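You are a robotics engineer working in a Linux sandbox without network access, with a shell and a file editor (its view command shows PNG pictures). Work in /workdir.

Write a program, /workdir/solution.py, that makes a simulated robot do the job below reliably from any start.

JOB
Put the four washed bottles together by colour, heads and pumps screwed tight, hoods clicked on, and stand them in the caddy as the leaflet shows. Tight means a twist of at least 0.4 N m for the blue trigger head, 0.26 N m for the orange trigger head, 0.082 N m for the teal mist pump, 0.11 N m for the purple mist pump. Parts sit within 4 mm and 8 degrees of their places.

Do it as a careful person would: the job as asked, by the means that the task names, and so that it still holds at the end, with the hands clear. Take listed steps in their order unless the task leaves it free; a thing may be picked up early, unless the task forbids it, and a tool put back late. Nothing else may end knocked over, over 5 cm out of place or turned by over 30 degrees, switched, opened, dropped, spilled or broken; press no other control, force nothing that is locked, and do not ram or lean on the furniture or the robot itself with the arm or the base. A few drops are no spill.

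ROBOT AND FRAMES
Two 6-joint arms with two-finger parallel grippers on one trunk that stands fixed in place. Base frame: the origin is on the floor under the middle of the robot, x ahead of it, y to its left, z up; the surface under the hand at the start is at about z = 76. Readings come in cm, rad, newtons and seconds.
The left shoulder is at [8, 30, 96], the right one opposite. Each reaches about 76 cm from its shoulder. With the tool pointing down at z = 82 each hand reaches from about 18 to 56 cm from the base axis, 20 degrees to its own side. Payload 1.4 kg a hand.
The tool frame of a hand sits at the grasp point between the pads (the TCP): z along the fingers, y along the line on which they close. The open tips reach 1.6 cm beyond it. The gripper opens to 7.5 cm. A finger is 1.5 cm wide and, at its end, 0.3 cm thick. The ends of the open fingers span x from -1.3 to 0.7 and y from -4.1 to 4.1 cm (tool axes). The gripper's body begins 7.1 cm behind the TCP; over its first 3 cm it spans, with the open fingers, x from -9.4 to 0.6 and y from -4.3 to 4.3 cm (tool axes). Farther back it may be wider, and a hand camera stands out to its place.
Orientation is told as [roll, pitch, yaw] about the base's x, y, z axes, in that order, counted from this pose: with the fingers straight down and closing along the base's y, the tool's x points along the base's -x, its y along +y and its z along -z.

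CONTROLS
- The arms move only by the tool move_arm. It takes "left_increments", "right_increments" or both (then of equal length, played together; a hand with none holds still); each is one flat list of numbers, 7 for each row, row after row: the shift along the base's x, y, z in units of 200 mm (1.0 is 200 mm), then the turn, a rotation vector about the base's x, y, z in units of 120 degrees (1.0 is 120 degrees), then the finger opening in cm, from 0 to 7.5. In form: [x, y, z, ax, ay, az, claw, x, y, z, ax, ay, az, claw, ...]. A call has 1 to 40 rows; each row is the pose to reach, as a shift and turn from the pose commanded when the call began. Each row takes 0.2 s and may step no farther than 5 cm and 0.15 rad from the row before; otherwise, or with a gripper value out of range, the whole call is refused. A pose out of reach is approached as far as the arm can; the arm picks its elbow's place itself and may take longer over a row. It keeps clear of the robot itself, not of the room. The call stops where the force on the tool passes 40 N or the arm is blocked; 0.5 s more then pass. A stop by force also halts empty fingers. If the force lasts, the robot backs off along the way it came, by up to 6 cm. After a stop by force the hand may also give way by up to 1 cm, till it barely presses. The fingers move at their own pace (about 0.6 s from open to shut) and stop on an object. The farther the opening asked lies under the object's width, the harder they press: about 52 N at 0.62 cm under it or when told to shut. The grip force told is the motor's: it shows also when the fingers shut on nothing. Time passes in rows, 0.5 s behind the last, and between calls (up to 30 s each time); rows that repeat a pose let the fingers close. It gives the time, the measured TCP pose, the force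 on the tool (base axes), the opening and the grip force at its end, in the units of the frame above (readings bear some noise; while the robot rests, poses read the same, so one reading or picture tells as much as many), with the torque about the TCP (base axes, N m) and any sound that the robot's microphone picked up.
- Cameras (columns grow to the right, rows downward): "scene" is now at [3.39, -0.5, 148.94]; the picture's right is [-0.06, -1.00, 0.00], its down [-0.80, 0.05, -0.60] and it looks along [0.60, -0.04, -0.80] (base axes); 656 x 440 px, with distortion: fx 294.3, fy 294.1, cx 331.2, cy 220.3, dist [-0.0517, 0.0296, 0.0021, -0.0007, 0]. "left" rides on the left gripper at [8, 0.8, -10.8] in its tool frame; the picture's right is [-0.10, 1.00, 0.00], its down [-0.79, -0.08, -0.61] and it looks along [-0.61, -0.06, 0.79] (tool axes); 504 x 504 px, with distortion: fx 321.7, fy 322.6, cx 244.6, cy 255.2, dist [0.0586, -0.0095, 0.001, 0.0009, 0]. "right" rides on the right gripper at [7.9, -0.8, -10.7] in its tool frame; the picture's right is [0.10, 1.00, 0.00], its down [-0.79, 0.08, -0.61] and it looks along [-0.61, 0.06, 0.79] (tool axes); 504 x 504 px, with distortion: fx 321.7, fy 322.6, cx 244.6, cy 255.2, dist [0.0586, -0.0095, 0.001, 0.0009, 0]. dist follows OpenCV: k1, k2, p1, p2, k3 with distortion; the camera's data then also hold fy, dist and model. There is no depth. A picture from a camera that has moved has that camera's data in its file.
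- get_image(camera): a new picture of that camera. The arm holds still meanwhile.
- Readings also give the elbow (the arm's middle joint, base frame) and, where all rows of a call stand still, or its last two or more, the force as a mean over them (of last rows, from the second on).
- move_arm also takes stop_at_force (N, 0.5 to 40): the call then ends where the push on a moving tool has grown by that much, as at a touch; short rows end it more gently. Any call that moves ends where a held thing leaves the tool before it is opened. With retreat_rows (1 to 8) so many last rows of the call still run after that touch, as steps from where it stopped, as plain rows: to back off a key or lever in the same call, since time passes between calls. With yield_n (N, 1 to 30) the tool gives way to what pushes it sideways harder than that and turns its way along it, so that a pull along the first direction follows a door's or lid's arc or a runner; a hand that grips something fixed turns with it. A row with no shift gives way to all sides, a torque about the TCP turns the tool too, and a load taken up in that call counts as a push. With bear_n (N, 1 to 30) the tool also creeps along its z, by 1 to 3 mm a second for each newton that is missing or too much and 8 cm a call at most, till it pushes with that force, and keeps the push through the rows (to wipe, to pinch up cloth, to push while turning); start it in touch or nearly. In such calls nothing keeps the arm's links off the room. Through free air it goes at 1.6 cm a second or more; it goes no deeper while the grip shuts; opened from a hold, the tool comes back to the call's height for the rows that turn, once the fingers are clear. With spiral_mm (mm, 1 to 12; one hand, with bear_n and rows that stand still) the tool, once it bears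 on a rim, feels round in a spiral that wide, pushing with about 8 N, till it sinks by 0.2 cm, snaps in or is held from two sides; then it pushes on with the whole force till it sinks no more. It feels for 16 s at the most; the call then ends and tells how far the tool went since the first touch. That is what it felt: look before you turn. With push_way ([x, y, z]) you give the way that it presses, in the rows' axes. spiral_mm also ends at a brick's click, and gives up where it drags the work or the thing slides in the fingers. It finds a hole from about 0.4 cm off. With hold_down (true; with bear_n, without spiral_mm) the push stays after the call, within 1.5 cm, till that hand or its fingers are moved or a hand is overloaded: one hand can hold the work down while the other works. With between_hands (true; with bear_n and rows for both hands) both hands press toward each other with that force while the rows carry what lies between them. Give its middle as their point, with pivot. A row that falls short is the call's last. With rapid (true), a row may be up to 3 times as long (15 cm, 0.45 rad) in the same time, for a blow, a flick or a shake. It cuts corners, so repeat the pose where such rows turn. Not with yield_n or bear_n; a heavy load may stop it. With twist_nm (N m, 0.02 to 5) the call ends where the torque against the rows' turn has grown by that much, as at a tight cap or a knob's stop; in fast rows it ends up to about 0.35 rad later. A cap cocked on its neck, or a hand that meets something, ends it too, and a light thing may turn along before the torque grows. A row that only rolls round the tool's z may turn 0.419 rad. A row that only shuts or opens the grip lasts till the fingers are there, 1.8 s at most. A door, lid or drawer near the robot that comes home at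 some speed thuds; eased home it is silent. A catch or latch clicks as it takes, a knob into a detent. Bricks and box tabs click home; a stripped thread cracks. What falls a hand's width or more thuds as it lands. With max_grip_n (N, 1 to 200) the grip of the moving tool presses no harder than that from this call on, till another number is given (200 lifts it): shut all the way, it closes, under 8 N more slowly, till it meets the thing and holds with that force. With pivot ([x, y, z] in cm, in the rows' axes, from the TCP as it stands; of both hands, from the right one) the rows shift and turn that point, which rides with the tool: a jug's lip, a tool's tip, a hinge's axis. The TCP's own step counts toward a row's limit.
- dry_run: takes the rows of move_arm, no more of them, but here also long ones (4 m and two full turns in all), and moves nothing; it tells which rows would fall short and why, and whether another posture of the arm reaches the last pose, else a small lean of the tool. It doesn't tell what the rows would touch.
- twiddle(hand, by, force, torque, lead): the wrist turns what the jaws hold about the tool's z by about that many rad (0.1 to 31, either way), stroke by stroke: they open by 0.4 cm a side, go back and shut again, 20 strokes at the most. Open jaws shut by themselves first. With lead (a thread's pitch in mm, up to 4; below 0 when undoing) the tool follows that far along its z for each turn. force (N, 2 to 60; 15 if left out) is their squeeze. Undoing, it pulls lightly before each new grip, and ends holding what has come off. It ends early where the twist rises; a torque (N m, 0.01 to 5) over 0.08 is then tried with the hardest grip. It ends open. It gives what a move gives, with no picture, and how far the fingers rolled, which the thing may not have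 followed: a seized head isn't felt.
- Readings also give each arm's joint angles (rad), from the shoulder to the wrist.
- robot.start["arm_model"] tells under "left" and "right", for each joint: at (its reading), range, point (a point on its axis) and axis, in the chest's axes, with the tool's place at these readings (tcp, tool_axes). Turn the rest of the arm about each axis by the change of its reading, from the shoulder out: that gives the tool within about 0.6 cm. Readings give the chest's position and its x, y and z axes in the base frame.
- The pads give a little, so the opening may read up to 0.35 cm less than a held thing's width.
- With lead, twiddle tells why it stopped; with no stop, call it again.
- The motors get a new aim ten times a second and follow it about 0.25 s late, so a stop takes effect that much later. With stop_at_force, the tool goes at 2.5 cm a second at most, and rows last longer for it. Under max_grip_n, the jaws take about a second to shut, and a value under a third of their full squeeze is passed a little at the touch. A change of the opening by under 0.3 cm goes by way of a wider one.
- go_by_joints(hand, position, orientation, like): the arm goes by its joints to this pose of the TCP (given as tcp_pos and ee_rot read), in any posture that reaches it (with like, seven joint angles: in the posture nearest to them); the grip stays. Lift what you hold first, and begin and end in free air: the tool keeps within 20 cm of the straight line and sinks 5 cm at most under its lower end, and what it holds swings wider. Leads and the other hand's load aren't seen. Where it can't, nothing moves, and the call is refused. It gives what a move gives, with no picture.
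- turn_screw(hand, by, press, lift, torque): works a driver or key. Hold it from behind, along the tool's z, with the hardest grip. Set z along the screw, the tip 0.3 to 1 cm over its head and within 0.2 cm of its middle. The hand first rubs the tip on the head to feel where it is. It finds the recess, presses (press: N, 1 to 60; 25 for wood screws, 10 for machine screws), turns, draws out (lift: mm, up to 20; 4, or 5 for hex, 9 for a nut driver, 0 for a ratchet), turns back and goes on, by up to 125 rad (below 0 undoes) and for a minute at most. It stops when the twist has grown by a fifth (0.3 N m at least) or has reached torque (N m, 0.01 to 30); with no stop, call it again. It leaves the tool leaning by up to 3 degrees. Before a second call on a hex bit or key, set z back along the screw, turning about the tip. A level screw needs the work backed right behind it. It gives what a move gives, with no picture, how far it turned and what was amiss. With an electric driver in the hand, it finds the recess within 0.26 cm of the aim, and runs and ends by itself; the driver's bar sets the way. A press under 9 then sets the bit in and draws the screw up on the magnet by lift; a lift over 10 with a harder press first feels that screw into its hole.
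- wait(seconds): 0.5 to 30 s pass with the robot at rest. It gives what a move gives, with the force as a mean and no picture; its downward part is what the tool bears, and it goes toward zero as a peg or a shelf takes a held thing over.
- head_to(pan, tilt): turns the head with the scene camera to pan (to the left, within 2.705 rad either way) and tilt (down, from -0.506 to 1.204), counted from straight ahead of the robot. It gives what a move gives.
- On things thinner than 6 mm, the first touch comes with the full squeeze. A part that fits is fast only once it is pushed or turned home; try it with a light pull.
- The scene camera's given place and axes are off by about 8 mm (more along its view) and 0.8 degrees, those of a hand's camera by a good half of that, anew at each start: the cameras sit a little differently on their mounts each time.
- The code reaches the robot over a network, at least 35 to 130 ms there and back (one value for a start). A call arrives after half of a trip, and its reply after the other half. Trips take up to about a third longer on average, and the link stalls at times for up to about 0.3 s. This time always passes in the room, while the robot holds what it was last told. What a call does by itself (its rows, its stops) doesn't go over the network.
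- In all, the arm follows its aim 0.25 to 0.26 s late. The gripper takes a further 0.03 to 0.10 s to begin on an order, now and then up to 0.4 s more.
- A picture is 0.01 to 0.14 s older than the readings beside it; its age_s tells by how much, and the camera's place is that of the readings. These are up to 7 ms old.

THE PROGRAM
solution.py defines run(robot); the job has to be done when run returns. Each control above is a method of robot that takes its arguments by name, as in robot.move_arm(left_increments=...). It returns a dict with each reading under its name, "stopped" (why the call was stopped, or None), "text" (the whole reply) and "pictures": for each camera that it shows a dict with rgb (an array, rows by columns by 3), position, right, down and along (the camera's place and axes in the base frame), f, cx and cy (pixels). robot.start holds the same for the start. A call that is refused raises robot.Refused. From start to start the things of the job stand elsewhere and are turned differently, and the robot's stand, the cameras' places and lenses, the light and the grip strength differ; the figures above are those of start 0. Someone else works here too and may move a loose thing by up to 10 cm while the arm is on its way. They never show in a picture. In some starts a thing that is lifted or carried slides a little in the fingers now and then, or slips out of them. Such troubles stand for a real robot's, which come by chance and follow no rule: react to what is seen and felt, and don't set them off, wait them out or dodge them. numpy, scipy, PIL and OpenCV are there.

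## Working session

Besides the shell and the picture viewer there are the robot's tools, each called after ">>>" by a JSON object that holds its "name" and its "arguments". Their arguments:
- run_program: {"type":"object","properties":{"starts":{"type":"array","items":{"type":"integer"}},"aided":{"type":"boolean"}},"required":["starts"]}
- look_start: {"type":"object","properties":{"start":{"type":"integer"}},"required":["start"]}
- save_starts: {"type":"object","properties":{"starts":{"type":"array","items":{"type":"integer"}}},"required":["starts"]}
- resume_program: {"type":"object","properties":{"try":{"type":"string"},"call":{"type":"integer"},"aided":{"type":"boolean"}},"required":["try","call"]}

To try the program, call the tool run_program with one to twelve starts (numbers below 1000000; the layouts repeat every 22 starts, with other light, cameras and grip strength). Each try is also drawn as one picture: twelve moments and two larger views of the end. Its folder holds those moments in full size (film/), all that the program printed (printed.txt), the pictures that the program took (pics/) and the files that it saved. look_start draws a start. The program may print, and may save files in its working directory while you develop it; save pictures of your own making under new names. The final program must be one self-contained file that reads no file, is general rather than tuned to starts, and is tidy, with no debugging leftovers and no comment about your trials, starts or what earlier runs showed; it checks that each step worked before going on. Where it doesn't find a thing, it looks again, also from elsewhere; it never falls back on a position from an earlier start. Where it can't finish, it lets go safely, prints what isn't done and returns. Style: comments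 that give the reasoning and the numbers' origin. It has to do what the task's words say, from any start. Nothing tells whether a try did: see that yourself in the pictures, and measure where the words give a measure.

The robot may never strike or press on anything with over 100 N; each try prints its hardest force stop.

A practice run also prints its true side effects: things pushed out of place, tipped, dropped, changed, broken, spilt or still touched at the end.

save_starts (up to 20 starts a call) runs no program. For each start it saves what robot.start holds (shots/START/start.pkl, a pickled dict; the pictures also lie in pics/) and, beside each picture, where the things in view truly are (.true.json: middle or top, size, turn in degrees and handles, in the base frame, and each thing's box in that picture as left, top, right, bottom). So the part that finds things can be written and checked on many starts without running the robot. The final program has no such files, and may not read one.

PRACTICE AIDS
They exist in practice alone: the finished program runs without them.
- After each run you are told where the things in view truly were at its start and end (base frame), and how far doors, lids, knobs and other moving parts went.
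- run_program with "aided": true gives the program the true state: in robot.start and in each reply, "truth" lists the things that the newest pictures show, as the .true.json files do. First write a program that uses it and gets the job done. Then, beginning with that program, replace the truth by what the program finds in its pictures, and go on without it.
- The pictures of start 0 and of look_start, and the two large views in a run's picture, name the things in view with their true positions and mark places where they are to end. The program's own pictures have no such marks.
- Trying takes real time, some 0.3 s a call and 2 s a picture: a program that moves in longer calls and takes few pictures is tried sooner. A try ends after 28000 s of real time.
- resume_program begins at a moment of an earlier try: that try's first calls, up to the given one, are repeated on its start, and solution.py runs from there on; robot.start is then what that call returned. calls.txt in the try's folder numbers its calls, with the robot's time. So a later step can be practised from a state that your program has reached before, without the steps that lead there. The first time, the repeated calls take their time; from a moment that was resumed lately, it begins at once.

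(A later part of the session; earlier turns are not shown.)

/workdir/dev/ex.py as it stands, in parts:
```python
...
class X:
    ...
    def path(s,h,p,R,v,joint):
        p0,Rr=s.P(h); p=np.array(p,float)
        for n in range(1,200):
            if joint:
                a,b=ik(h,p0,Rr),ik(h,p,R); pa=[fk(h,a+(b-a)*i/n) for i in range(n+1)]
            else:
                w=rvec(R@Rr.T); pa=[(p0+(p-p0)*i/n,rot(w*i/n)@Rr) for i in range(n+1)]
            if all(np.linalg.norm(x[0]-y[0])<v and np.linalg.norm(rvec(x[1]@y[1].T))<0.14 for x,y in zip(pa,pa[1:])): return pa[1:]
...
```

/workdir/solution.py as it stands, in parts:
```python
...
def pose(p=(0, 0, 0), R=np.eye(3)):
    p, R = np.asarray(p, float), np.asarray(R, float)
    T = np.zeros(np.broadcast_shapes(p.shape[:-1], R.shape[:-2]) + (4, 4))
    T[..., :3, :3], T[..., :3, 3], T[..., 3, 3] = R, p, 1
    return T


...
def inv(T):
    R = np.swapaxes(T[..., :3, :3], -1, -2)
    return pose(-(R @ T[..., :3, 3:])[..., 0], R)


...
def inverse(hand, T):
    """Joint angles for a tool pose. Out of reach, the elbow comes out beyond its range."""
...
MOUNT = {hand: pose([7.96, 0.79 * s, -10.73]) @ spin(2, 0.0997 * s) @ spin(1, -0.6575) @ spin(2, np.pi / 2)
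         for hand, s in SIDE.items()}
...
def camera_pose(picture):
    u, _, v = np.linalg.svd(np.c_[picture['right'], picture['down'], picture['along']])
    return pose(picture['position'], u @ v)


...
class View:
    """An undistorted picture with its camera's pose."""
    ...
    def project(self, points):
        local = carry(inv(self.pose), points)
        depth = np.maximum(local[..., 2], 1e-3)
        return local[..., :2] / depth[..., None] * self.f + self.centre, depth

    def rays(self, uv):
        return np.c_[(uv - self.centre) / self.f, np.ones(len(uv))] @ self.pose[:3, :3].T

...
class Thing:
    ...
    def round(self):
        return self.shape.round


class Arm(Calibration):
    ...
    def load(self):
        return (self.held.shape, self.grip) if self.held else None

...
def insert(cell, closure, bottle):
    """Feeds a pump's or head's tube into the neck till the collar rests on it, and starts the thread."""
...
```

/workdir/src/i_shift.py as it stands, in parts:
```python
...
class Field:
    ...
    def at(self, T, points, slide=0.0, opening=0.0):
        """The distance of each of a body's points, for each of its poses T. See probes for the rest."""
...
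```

```bash
cd /workdir; cat > /tmp/m.py <<'E'
import sys
from PIL import Image, ImageDraw
run,out,w=sys.argv[1],sys.argv[2],int(sys.argv[3]); names=sys.argv[4:]
cols=1500//w; rows=(len(names)+cols-1)//cols
im=Image.new('RGB',(cols*w,rows*w))
for i,n in enumerate(names):
    p=Image.open(f'/workdir/runs/{run}/pics/{n}.png').convert('RGB'); p.thumbnail((w,w)); ImageDraw.Draw(p).text((3,3),n,fill=(255,255,0))
    im.paste(p,(i%cols*w,i//cols*w))
im.save(out)
E
python /tmp/m.py 037_start138 /tmp/a138.png 300 507_right 517_right 520_right 522_right 535_right 538_right 540_right 552_right 554_scene 556_right 563_right 566_left 572_right 573_left 576_left 586_right 591_right 593_right 603_right 605_right 614_right 618_scene 620_left 624_right 629_left; ls runs/037_start146/pics | grep png | sort -n | tr '\n' ' ' | sed 's/.png//g' | cut -c1-4000; echo; ls runs/037_start137/pics | grep png | sort -n | tr '\n' ' ' | sed 's/.png//g' | cut -c1-5000
```

```text
000_left 000_right 000_scene 006_scene 007_left 008_right 009_scene 013_left 015_left 019_right 022_right 026_right 028_right 037_right 041_right 044_left 051_right 052_left 054_right 055_left 062_right 066_right 074_right 078_right 080_left 118_right 126_right 130_right 132_right 141_right 143_right 154_right 159_right 161_right 169_right 172_right 179_right 182_right 187_left 189_left 193_left 195_left 206_left 209_left 220_left 225_right 227_right 239_right 241_right 249_right 253_right 255_right 261_right 263_right 267_left 271_right 273_left 276_right 277_left 279_right 280_left 285_right 289_right 295_right 299_right 302_left 332_right 341_right 344_right 347_right 354_right 356_right 367_right 372_right 374_right 382_right 384_right 386_left 393_right 394_left 398_right 399_left 403_right 405_right 423_right 427_left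 429_left 437_left 439_left 448_left 451_right 453_right 458_right 461_right 464_right 470_right 473_right 483_right 486_scene 488_left 491_right 494_left 497_right 501_left 504_right 507_left 510_right 512_right 515_left 519_right 522_left 525_right 528_left 530_left 532_left 535_right 539_right 541_right 553_right 557_left 559_left 566_left 568_left 580_left 583_right 593_right 597_right 599_right 614_right 616_right 619_left 621_left 627_right 628_left 630_right 631_left 638_right 643_scene 645_right 648_left 651_right 654_left 657_right 660_left 662_left 664_left 667_left 670_right 673_left 676_right 679_left 681_left 684_right 688_left 694_right 696_right 704_right 706_right 713_right 717_right 719_left 754_right 762_right 765_right 767_right 774_right 777_right 779_left 786_right 787_left 790_right 791_left 794_scene 796_right 799_left 802_right 805_left 808_right 811_left 813_left 816_right 819_left 822_left 824_left 827_right 829_right 831_right 833_right 835_right 837_scene 839_right 842_left 845_right 848_left 851_right 854_left 857_right 859_right 863_left 867_right 871_left 874_right 877_left 879_left 883_right 887_left 890_scene 892_right 895_left 898_right 901_left 904_right 907_left 909_left 912_right 916_left 920_right 924_left 927_right 930_left 932_left 935_right 939_left 941_left 

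000_left 000_right 000_scene 006_scene 007_left 008_right 009_scene 013_left 015_left 019_right 022_right 027_right 029_right 038_right 043_right 052_right 057_right 060_right 068_right 071_right 075_left 082_right 083_left 085_right 086_left 093_right 095_right 101_right 106_right 108_left 133_right 142_right 145_right 148_right 155_right 158_right 166_right 171_right 173_right 183_right 186_right 189_left 195_right 196_left 199_right 200_left 205_left 207_left 218_left 220_left 231_left 237_right 239_right 250_right 254_left 256_left 261_right 263_right 275_right 279_left 281_left 285_right 287_right 298_right 300_scene 302_right 305_right 308_right 323_right 326_right 328_right 341_right 343_right 346_right 355_right 358_right 363_right 365_right 373_right 375_right 380_right 383_right 385_left 413_right 422_right 425_right 427_right 438_right 440_right 448_right 452_right 454_right 460_right 463_right 465_left 472_right 473_left 476_right 477_left 481_left 483_left 486_left 488_left 498_left 502_scene 504_left 506_left 508_left 511_left 513_left 520_left 522_left 532_left 534_left 545_left 549_right 551_right 557_left 559_left 564_right 566_right 580_right 582_right 591_right 594_right 596_scene 598_right 600_right 602_right 605_right 607_right 624_right 626_right 639_right 643_scene 645_right 647_right 649_right 652_right 654_right 662_right 664_right 669_right 681_scene 683_right 685_right 688_left 692_right 695_right 702_right 704_right 717_right 721_right 723_right 729_right 731_right 733_right 746_right 749_left 751_left 754_right 756_right 768_right 773_left 775_left 779_right 781_right 789_right 792_left 794_left 798_right 800_right 808_right 811_left 813_left 816_right 818_right 830_right 832_scene 834_right 837_left 841_right 843_left 845_left 849_right 850_left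 852_right 853_left 859_right 863_scene 865_left 868_right 870_right 872_right 875_right 877_right 892_right 894_scene 896_right 898_right 901_right 904_right 906_right 914_right 916_scene 918_right 920_right 922_right 925_right 927_right 935_right 937_scene 939_right 941_right 943_right 946_right 948_right 955_right 957_scene 959_right 961_right 963_right 965_right 967_right 969_right 971_right 973_right 976_right 978_right 980_right 983_right 985_right 987_right 989_right 992_right 995_left 997_scene 999_right 1001_right 1003_right 1005_right 1007_right 1009_right 1011_right 1013_right 1015_right 1017_right 1019_right 1021_right 1024_right 1026_right 1028_right 1031_left 1035_right 1037_right 1055_right 1059_left 1061_left 1069_left 1071_left 1079_left 1083_right 1091_right 1094_right 1096_right 1103_right 1105_right 1115_right 1119_left 1121_left 1130_left 1132_left 1134_right 1138_left 1139_right 1141_left 1142_right 1148_left 1152_left 1154_left 1162_left 1164_left 1173_left 1177_left 1179_right 1222_left 1233_left 1237_left 1239_left 1249_left 1251_left 1253_right 1257_left 1258_right 1261_left 1262_right 1265_scene 1267_right 1269_right 1271_right 1273_right 1275_right 1277_right 1279_right 1281_right 1283_right 1286_right 1288_right 1290_right 1292_right 1294_right 1296_right 1300_left 1302_left 
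```

View /tmp/a138.png

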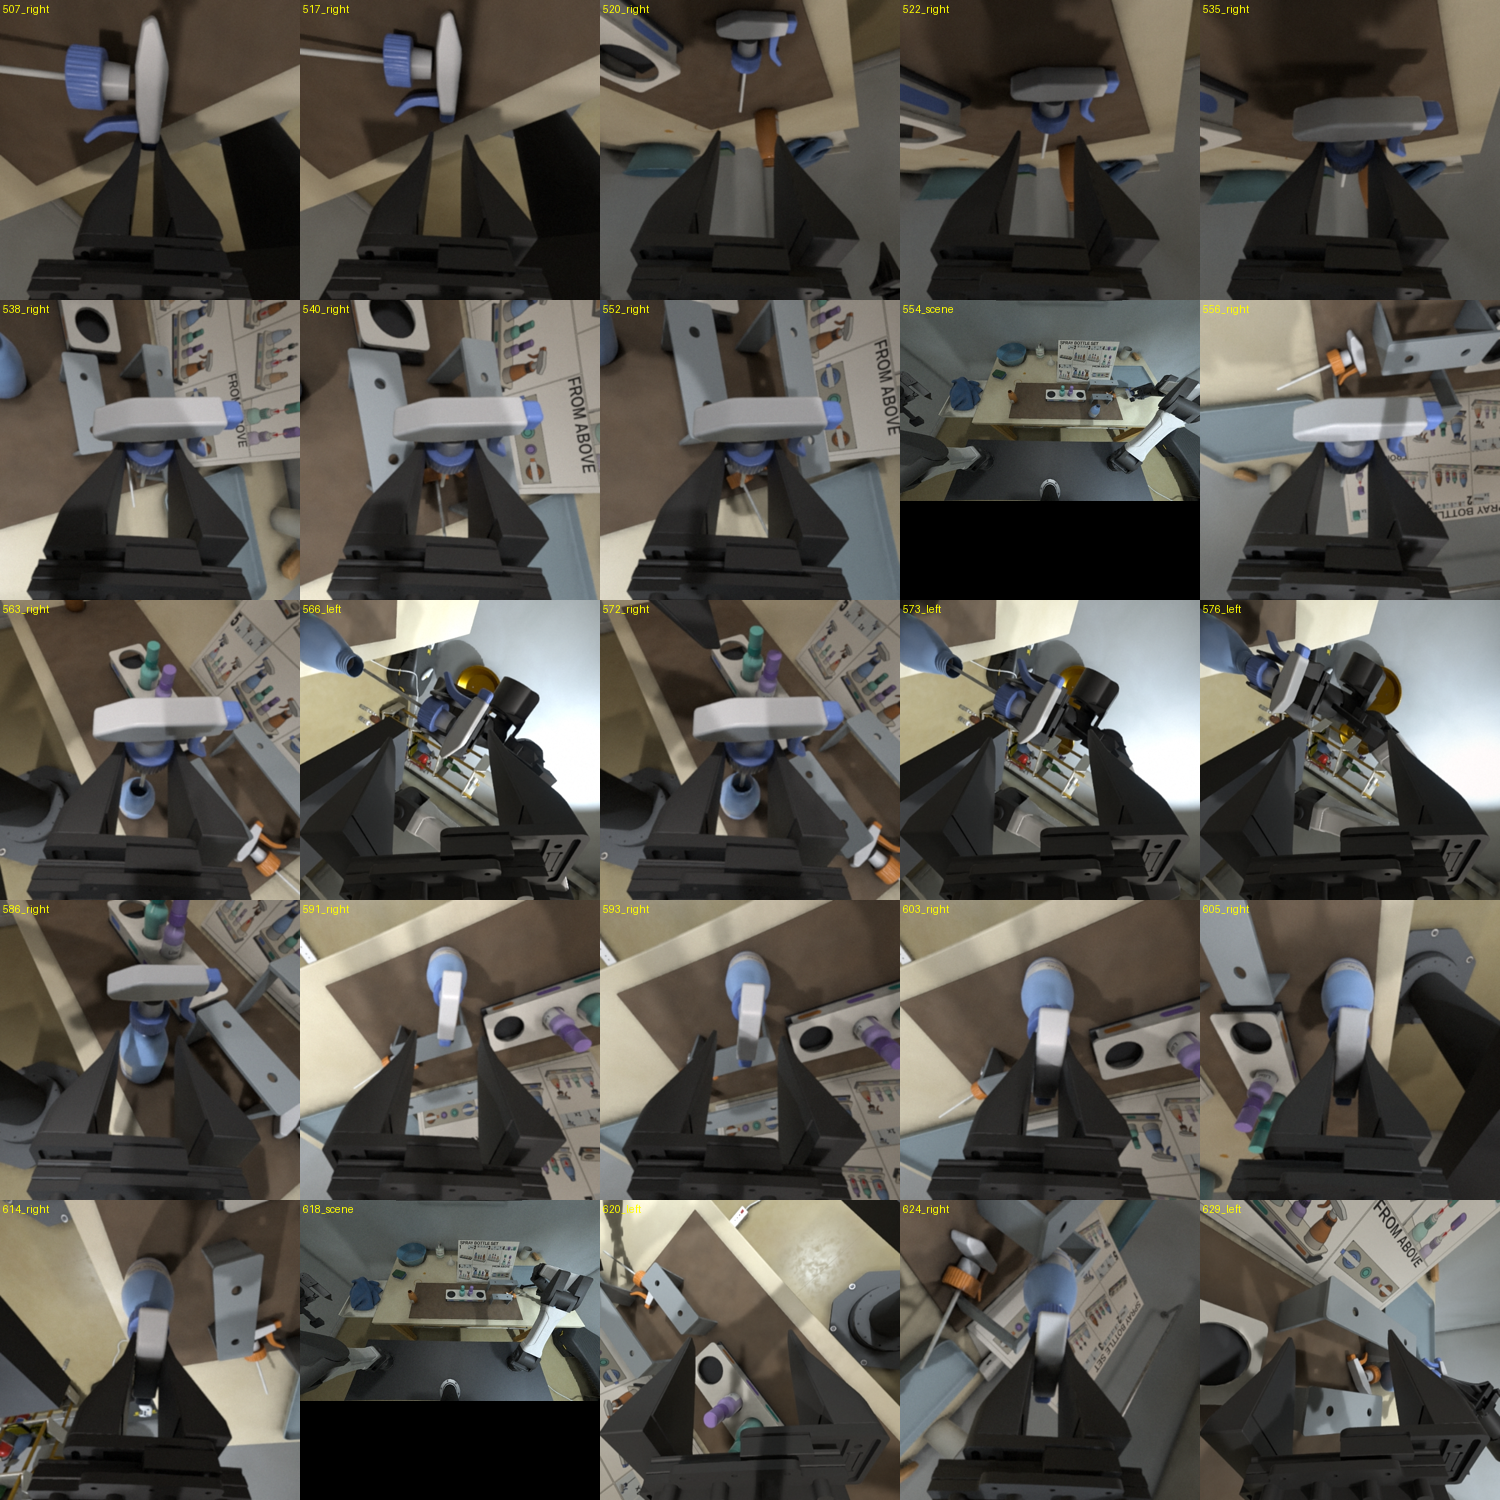

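```bash
cd /workdir; python /tmp/m.py 037_start137 /tmp/a137.png 250 798_right 800_right 808_right 811_left 813_left 816_right 818_right 830_right 832_scene 834_right 837_left 841_right 843_left 845_left 849_right 850_left 852_right 853_left 859_right 863_scene 865_left 868_right 870_right 872_right 875_right 877_right 892_right 894_scene 896_right 904_right;  python /tmp/m.py 037_start146 /tmp/a146.png 300 597_right 599_right 614_right 616_right 619_left 621_left 627_right 628_left 630_right 631_left 638_right 643_scene 645_right 648_left 651_right; sed -n 1,200p src/c_models.py | grep -n "LOOSE\|STARTED\|SEAT\|TUBE\|def model"
```

```text
105:TUBE = {'pump': 6.8, 'head': 9.1}
106:SEAT = {'pump': 7.72, 'head': 10.25}  # a tight collar's lower rim above the bottle's bottom
107:LOOSE = {'pump': 8.1, 'head': 10.9}  # the same before the thread takes
108:STARTED = {'pump': 7.92, 'head': 10.65}  # and after half a turn
109:HOOD_SEAT = SEAT['pump'] + 1.42
127:                 (lathe([(0.15, -TUBE[kind]), (0.15, 0)], sides=8), 'tube')],
136:             (lathe([(0.2, -TUBE[kind]), (0.2, 0)], sides=8), 'tube')],
137:            [('collar', 0, 1.6, 3.32), ('shroud', 3.6, 5.16, 1.76), ('tube', -TUBE[kind], -0.5, 0.4),
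142:def model(colour, kinds, tight):
146:        z = (SEAT if tight else STARTED).get(kind, HOOD_SEAT) if k else 0
```

View /tmp/a137.png

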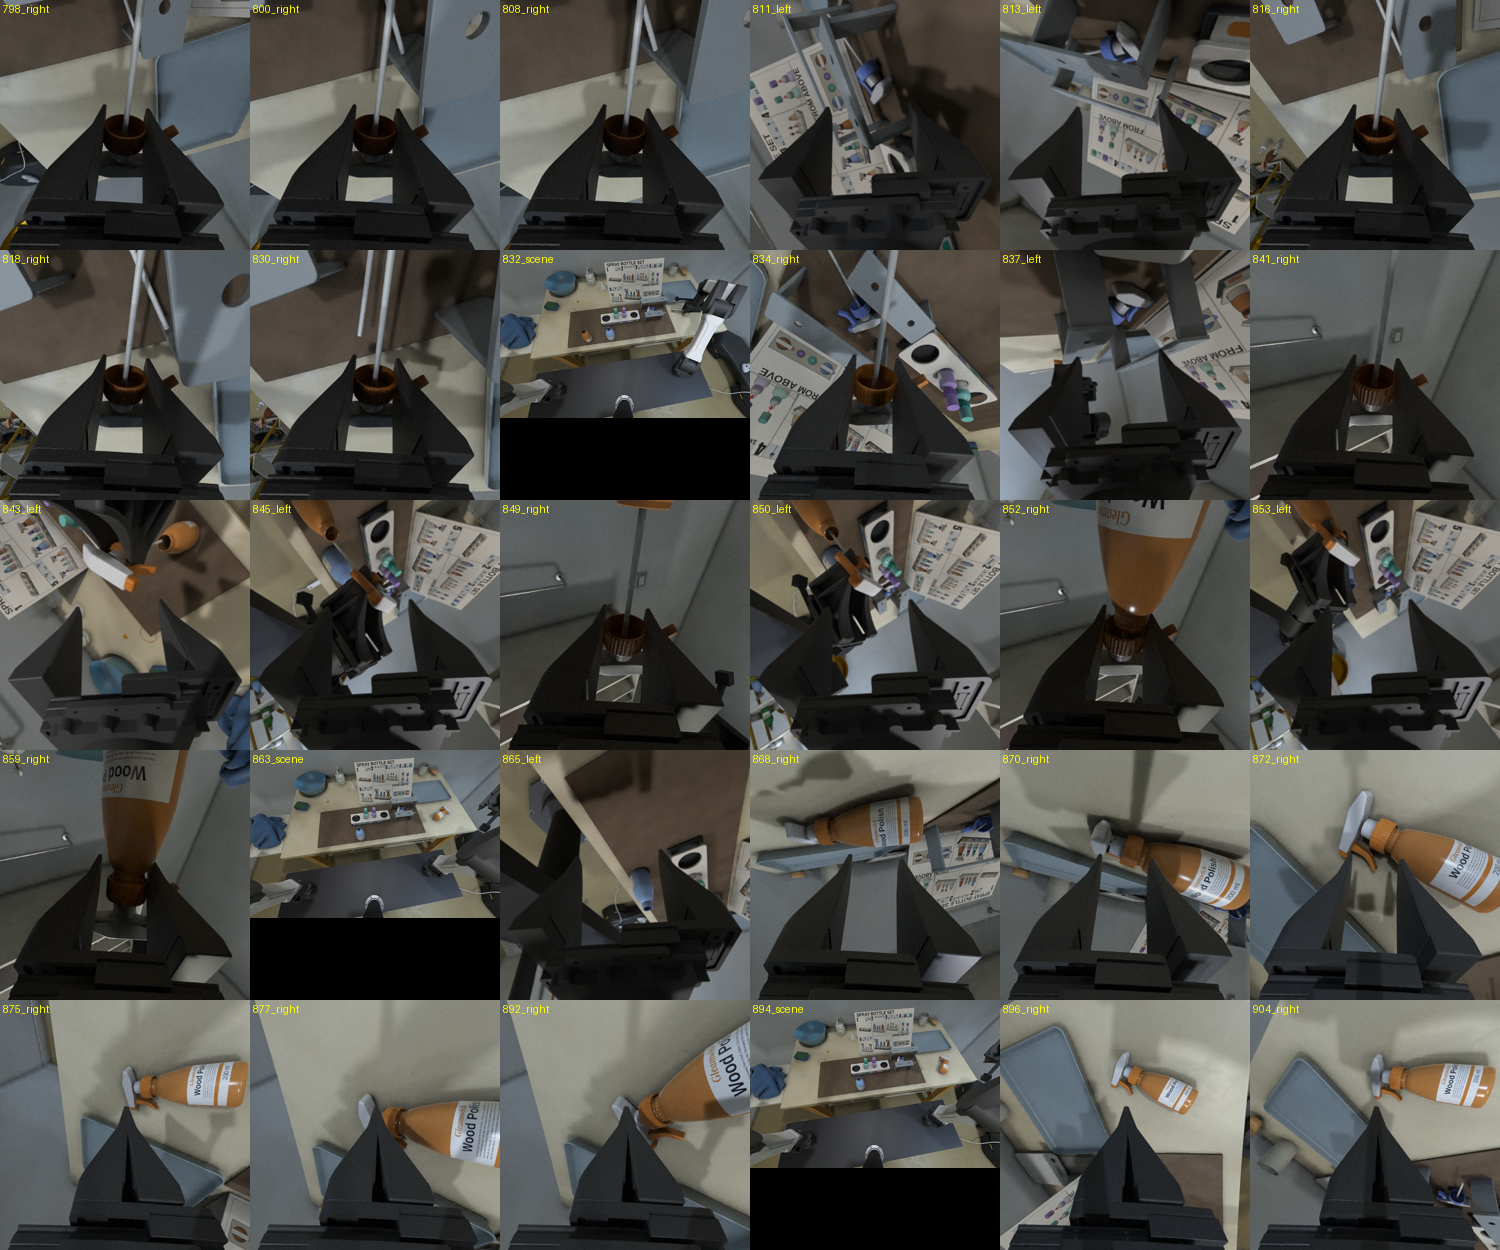

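View /tmp/a146.png

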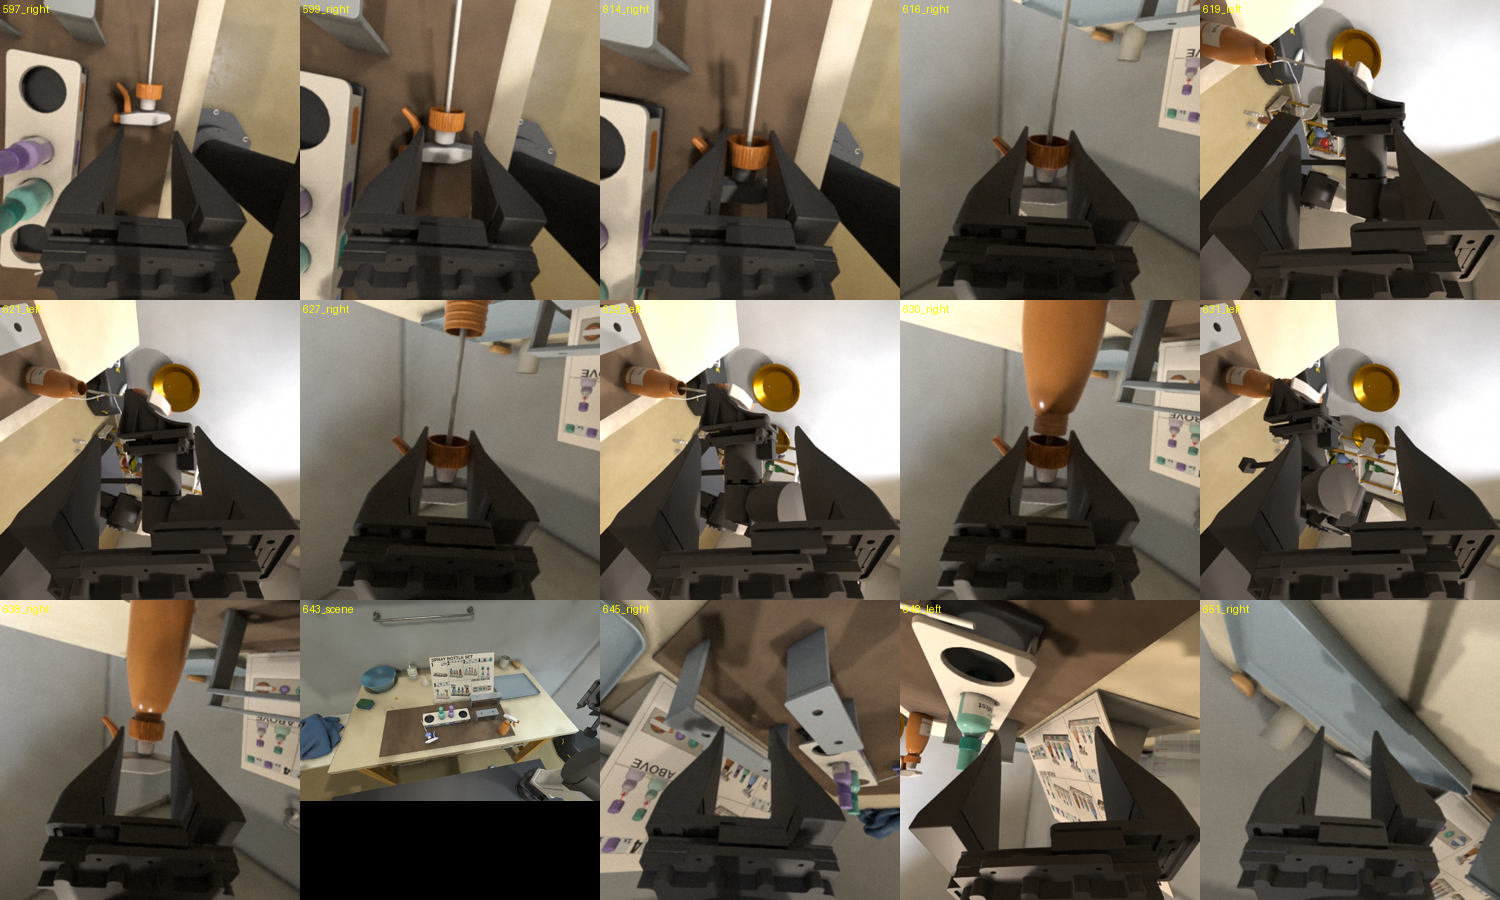

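```bash
cd /workdir; python /tmp/m.py 037_start146 /tmp/a146.png 300 448_left 451_right 453_right 458_right 461_right 464_right 470_right 473_right 483_right 486_scene 488_left 491_right 494_left 497_right 501_left; grep -n "hanging, standing" runs/03[345]*/log.txt | sed 's/.*hanging, standing//' | tr -d '\n' | cut -c1-3500; echo; sed -n '395,445p' runs/037_start146/calls.txt | tr '\n' ';'; cat src/i_shift.py | grep -n "^def \|lost" 
```

```text
 [np.float64(1.0), np.float64(0.6462395543175491)] [np.float64(1.0), np.float64(0.5805970149253731)] [np.float64(1.0), np.float64(0.3033854166666668)] [np.float64(0.9571428571428572), np.float64(0.7619047619047621)] [np.float64(1.0), np.float64(0.5495251017639081)] [np.float64(1.0), np.float64(0.620498614958449)] [np.float64(1.0), np.float64(0.8106312292358804)] [np.float64(0.96875), np.float64(0.6319444444444446)] [np.float64(1.0), np.float64(0.6073781291172599)] [np.float64(1.0), np.float64(0.42657342657342684)] [np.float64(1.0), np.float64(0.7404980340760159)] [np.float64(1.0), np.float64(0.5212038303693574)] [np.float64(0.9346793349168647), np.float64(0.23340040241448692)] [np.float64(0.9846153846153844), np.float64(0.7537437603993346)] [np.float64(0.9850746268656715), np.float64(0.5882352941176475)] [np.float64(1.0), np.float64(0.7012278308321969)] [np.float64(1.0), np.float64(0.3748308525033832)] [np.float64(1.0), np.float64(0.41493775933609983)] [np.float64(1.0), np.float64(0.5489467162329618)] [np.float64(1.0), np.float64(0.7506702412868633)] [np.float64(1.0), np.float64(0.301910828025478)] [np.float64(0.9206349206349211), np.float64(0.3220588235294122)] [np.float64(1.0), np.float64(0.6169916434540393)] [np.float64(1.0), np.float64(0.4434523809523812)] [np.float64(0.9859154929577465), np.float64(0.3176838810641628)] [np.float64(1.0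), np.float64(0.2668881506090809)] [np.float64(1.0), np.float64(0.5076282940360615)] [np.float64(1.0), np.float64(0.5953125)] [np.float64(0.9718309859154929), np.float64(0.6543909348441929)] [np.float64(0.9701492537313432), np.float64(0.36082474226804145)] [np.float64(1.0), np.float64(0.6613138686131388)] [np.float64(1.0), np.float64(0.14010282776349622)] [np.float64(1.0), np.float64(0.31106243154435936)] [np.float64(1.0), np.float64(0.6705577172503244)] [np.float64(1.0), np.float64(0.6694214876033059)] [np.float64(1.0), np.float64(0.12584269662921346)] [np.float64(0.9473684210526316), np.float64(0.6220614828209767)] [np.float64(1.0), np.float64(0.66120218579235)] [np.float64(1.0), np.float64(0.6282940360610267)] [np.float64(1.0), np.float64(0.1980906921241051)] [np.float64(1.0), np.float64(0.32822757111597384)] [np.float64(1.0), np.float64(0.5216251638269989)] [np.float64(1.0), np.float64(0.5313390313390317)] [np.float64(1.0), np.float64(0.5561139028475715)] [np.float64(1.0), np.float64(0.46227929373996796)] [np.float64(1.0), np.float64(0.4799482535575682)] [np.float64(1.0), np.float64(0.7906647807637913)] [np.float64(0.9861111111111112), np.float64(0.27210884353741516)] [np.float64(0.9692307692307692), np.float64(0.2695449241540257)] [np.float64(1.0), np.float64(0.6270270270270275)] [np.float64(1.0), np.float64(0.28293241695303567)] [np.float64(0.9866666666666667), np.float64(0.250308261405672)] [np.float64(0.9846153846153844), np.float64(0.4339360222531297)] [np.float64(0.9692307692307692), np.float64(0.6945205479452059)] [np.float64(1.0), np.float64(0.6180124223602484)] [np.float64(1.0), np.float64(0.777142857142857)] [np.float64(0.9843749999999999), np.float64(0.3577319587628866)] [np.float64(1.0), np.float64(0.7092731829573939)] [np.float64(1.0), np.float64(0.760806916426513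)] [np.float64(0.9864864864864865), np.float64(0.3346508563899871)] [np.float64(0.9117647058823531), np.float64(0.28950276243093925)] [np.float64(1.0), np.float64(0.5146276595744684)] [np.float64(1.0), np.float64(0.7001414427157004)] [np.float64(1.0), np.float64(0.2081447963800905)] [np.float64(0.8840579710144929), np.float64(

395 722.5 s get_image;396 723.7 s move_arm;397 725.3 s move_arm;398 726.3 s move_arm;399 727.4 s move_arm;400 728.8 s move_arm;401 729.9 s move_arm;402 731.9 s move_arm;403 732.1 s get_image;404 741.5 s move_arm;405 748.8 s move_arm;406 749.0 s get_image;407 750.7 s move_arm;408 750.8 s get_image;409 752.0 s move_arm;410 753.1 s move_arm;411 754.1 s move_arm;412 755.9 s move_arm;413 756.0 s get_image;414 757.8 s move_arm;415 761.7 s move_arm;416 761.8 s get_image;417 763.5 s move_arm;418 763.6 s get_image;419 764.8 s move_arm;420 765.9 s move_arm;421 766.9 s move_arm;422 768.0 s move_arm;423 769.6 s move_arm;424 769.8 s get_image;425 771.7 s move_arm;426 780.7 s move_arm;427 780.8 s get_image;428 782.0 s move_arm;429 783.0 s move_arm;430 784.1 s move_arm;431 785.1 s move_arm;432 786.9 s move_arm;433 787.9 s move_arm;434 789.3 s move_arm;435 790.8 s move_arm;436 792.5 s move_arm;437 792.6 s get_image;438 793.9 s move_arm;439 801.0 s move_arm;440 801.2 s get_image;441 806.6 s move_arm;442 806.7 s get_image;443 813.5 s move_arm;444 817.4 s move_arm;445 817.5 s get_image;83:def find_way_out(field, thing, picks, margin):
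143:def draw_out(cell, thing, pick, way):
210:def footprint(thing):
218:def give_way(shape, T, depth, place, normal, stroke, friction):
316:def pushing_tip(arm):
320:def find_push(cell, field, thing, arms):
341:def push(cell, thing, arm, T, stroke, outcome):
369:        raise Failed(f'the {thing} is lost')
372:def field_round(cell, thing):
378:def find_draw(cell, field, thing, arms, firmly=False):
396:def find_unthreading(cell, thing):
410:def work_free(cell, thing):
425:def prod(cell, arm):
```

View /tmp/a146.png

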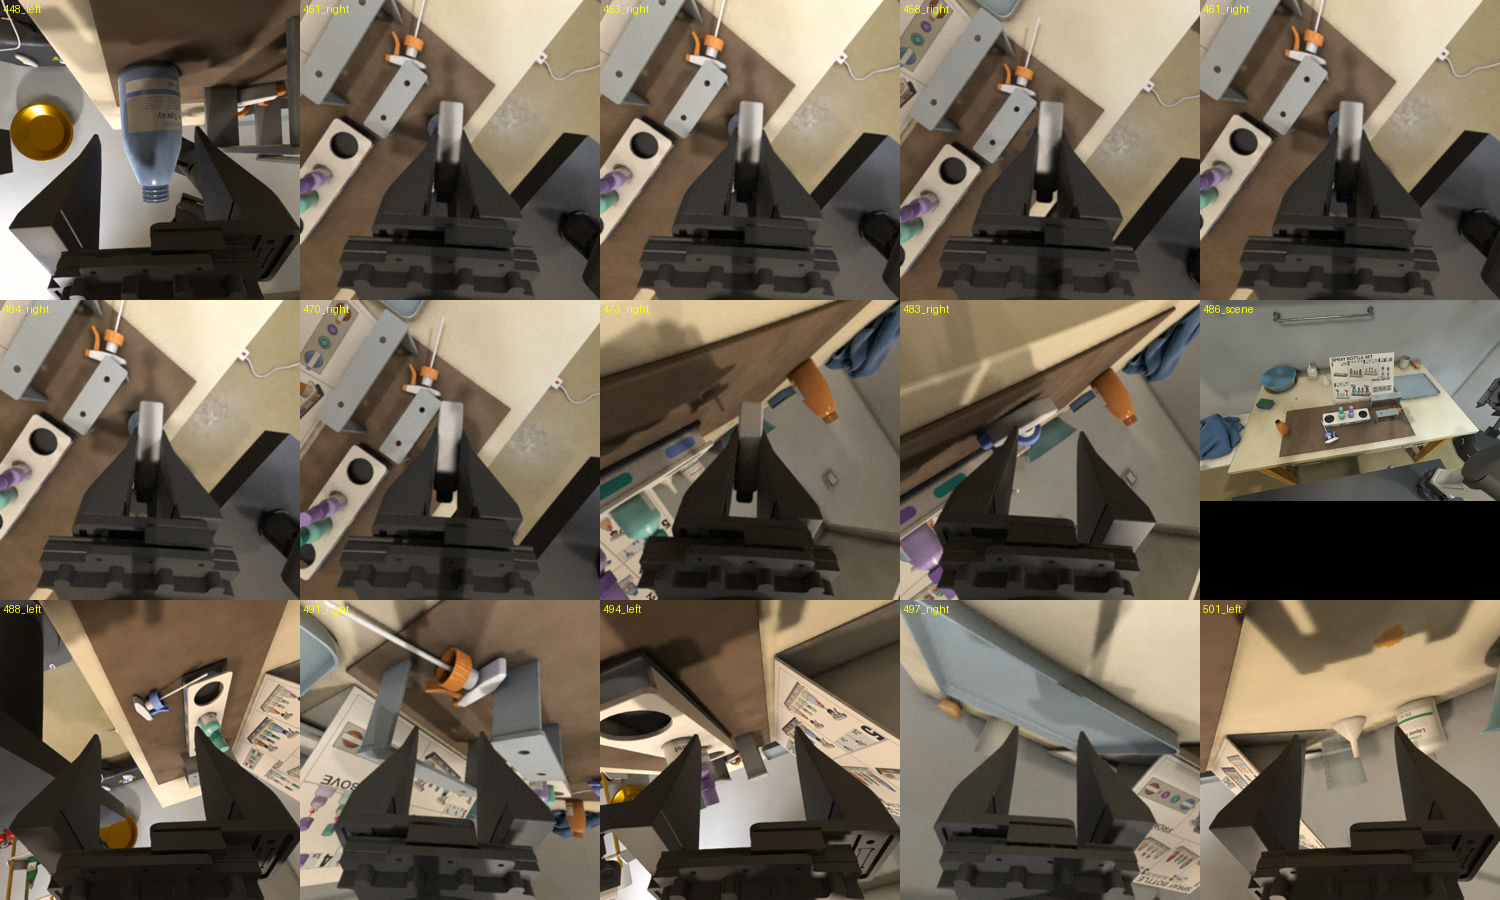

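```bash
cd /workdir; cat > /tmp/p.py <<'E'
import json,sys,numpy as np
sys.path.insert(0,'/workdir')
from solution import *
from PIL import Image, ImageDraw
R='/workdir/runs/037_start146/pics/'
def V(n):
    d=json.load(open(R+n+'.json')); d['rgb']=np.array(Image.open(R+n+'.png').convert('RGB')); return View(d,camera_pose(d))
v=V('448_left'); r=v.rays(np.array([[153/300*504,200/300*504],[150/300*504,75/300*504]]))
e=v.pose[:3,3]
for ray,z in zip(r,(87.9,76.3)): print(e+ray*(z-e[2])/ray[2])
T=v.pose@inv(MOUNT['left']); p=at(T,[0,0,4.5]); print('tcp+4.5',p, inverse('left',T).round(2))
out=Image.new('RGB',(504*3,1008))
for i,n in enumerate(['451_right','458_right','461_right','464_right','470_right','448_left']):
    w=V(n); im=Image.fromarray(np.array(Image.open(R+n+'.png').convert('RGB'))); D=ImageDraw.Draw(im)
    uv,_=w.project(np.array([[p[0],p[1],z] for z in (76.3,80,84,88)]))
    for u in uv: D.ellipse([u[0]-4,u[1]-4,u[0]+4,u[1]+4],outline=(255,0,0))
    D.text((3,3),n,fill=(255,255,0)); out.paste(im,(i%3*504,i//3*504))
    h=n.split('_')[1]; T2=w.pose@inv(MOUNT[h]); print(n,T2[:3,3].round(1),T2[:3,2].round(2),inverse(h,T2).round(2))
out.save('/tmp/b146.png')
E
python /tmp/p.py; sed -n '341,470p' src/i_shift.py
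```

```text
[ 37.24130537 -28.96586686  87.9       ]
[ 36.58275173 -29.02389109  76.3       ]
tcp+4.5 [ 36.19241087 -28.24078286  80.47307468] [ 0.99  0.97  1.22  0.09  1.22 -0.15]
451_right [ 36.5 -29.8 103.9] [ 0.22 -0.39 -0.89] [ 0.38 -0.03  1.77  1.34  2.03 -1.78]
458_right [ 37.8 -30.7 102.5] [ 0.31 -0.46 -0.83] [ 0.39 -0.06  1.91  1.15  2.15 -1.78]
461_right [ 36.4 -29.7 103.8] [ 0.21 -0.38 -0.9 ] [ 0.38 -0.04  1.78  1.34  2.02 -1.79]
464_right [ 36.4 -29.8 103.7] [ 0.21 -0.38 -0.9 ] [ 0.38 -0.04  1.78  1.34  2.02 -1.79]
470_right [ 38.1 -30.6 102.4] [ 0.32 -0.44 -0.84] [ 0.38 -0.06  1.91  1.13  2.13 -1.78]
448_left [ 35.7 -24.7  83.2] [ 0.1  -0.79 -0.61] [ 0.99  0.97  1.22  0.09  1.22 -0.15]
def push(cell, thing, arm, T, stroke, outcome):
    cell.note('text', 'PUSH', thing, arm.hand, at(T, pushing_tip(arm)), T[:3, 2], stroke, outcome[:3, 3], outcome[:3, 2])
    tip, opening = at(T, pushing_tip(arm)), arm.opening * bool(arm.held)

    def way_out(start):
        return clearance(arm, arm.posture(np.array([backed(start, back) for back in WAY_IN])), opening,
                         cell.scenery(thing), arm.load).min()
    thing.pushes += 1
    approach(cell, arm, thing, lambda: T, opening)
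    T = shifted(T, tip - at(T, pushing_tip(arm)))
    if way_out(T) < 0 or thing.shape.gap(thing.pose, tip[None])[0] < 0.1:
        raise Failed(f'the {thing} lies otherwise than it seemed')
    come_in(cell, arm, T)
    thing.pose, thing.missing, thing.inspected = outcome, True, False
    cell.line(arm, shifted(T, stroke), stop_at_force=12)
    # Back along the stroke it might take the thing along again, so it goes only as far as it must.
    clear = next((A for A in blend(arm.pose, T, np.linspace(0.1, 1, 7)) if way_out(A) > 0.3), T)
    cell.line(arm, clear, stop_at_force=20)
    arm.refuge = backed(clear, BACK)
    retreat(cell, arm)
    view = cell.hand_view(arm)
    if arm.held:
        see_held(cell, arm, view)
    if not refit(cell, thing, [view], resting(thing, 0.8, 10), 6, 0.86):
        thing.missing = not search(cell, thing, [Evidence(view, cell.loose(thing))])
        thing.pose = outcome if thing.missing else thing.pose
    find_missing(cell, thing.colour)
    if thing.missing:
        raise Failed(f'the {thing} is lost')


def field_round(cell, thing):
    level(thing)
    x, y, _ = thing.middle
    return Field(cell.scenery(thing), (x - 32, y - 32, BENCH_TOP - 0.5), (x + 32, y + 32, 104), True)


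def find_draw(cell, field, thing, arms, firmly=False):
    """The arguments of draw_out(), or None. Firmly means with more room, and not by a tube, on
    which a head swings about."""
    choices, least = [], 0.25 if firmly else 0.12
    for arm in arms:
        picks = []
        for _ in range(4):
            grasps = Grasps(thing.shape, thing.pose, 40000)
            grasps.keep((grasps.what != 'tube') | (not firmly))
            grasps.keep(field.arm(arm, thing.pose @ grasps.tool, grasps.opening, least, WAY_IN) > least)
            picks += find_picks(arm, thing.shape, thing.pose, 0, standing_by(cell, arm, thing), grasps, 20)[:4]
        choices += [sorted(picks, key=lambda p: -p.merit)] * bool(picks)
    for margin, picks in itertools.product((0.6, 2 * least), sorted(choices, key=lambda picks: -picks[0].merit)):
        found = find_way_out(field, thing, picks, margin)
        if found:
            return found


def find_unthreading(cell, thing):
    """The arguments of draw_out() for what hangs askew: it comes out along its tube."""
    trail = thing.pose @ pose(np.outer(np.linspace(0, TUBE[thing.kinds[0]] + 0.9, 8), UP))
    found = []
    for arm in cell.free_arms():
        obstacles = standing_by(cell, arm, thing)
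        for pick in find_picks(arm, thing.shape, thing.pose, 0, obstacles, Grasps(thing.shape, thing.pose, 30000), 150):
            q = arm.posture(trail @ pick.tool)
            if pick.what != 'tube' and leeway(q).min() > 0.06 and clearance(arm, q, pick.width, obstacles).min() > 0.2:
                found.append((pick, [trail[-1] @ pick.tool]))
                break
    return max(found, key=lambda f: f[0].merit, default=None)


def work_free(cell, thing):
    """One move toward freeing a thing that no grasp can lift straight up."""
    if (lift_needed(cell, thing) or 0) > 3:
        raise Failed(f'no grasp reaches the {thing}')
    field = field_round(cell, thing)
    found = find_unthreading(cell, thing) if askew(thing) else find_draw(cell, field, thing, cell.free_arms())
    if found:
        return draw_out(cell, thing, *found)
    found = find_push(cell, field, thing, cell.free_arms())
    if not found:
        thing.stuck = True
        raise Failed(f'neither a grasp nor a push frees the {thing}')
    push(cell, thing, *found)


def prod(cell, arm):
    """Before a held pump or head goes into its bottle, its tube serves to push out what lies stuck
    of the next colour, or of one that had to be put off. Returns whether it has made a push."""
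    colours = list(CLOSURE)[:list(CLOSURE).index(arm.held.colour) + 2]
    # The tube of a head that still hangs in its rack is in the way; that head can push on later.
    most = 5 if any(t.kinds == ('head',) and in_rack(t) for t in cell.things) else 20
    for thing in cell.things:
        if thing.colour not in colours or thing is arm.held or thing.missing or thing.pushes >= most or askew(thing):
            continue
        if thing.standing and not (thing.stuck and thing.kinds == ('hood',)):
            continue
        lift = lift_needed(cell, thing)
        if lift and any(find_picks(a, thing.shape, thing.pose, lift, standing_by(cell, a, thing),
                                   Grasps(thing.shape, thing.pose, 20000), 1) for a in cell.arms.values()):
            continue
        inspect(cell, thing)
        field = field_round(cell, thing)
        if not find_draw(cell, field, thing, cell.arms.values(), firmly=thing.pushes < 10):
            found = find_push(cell, field, thing, [arm])
            if found:
                push(cell, thing, *found)
                return True
    return False
```

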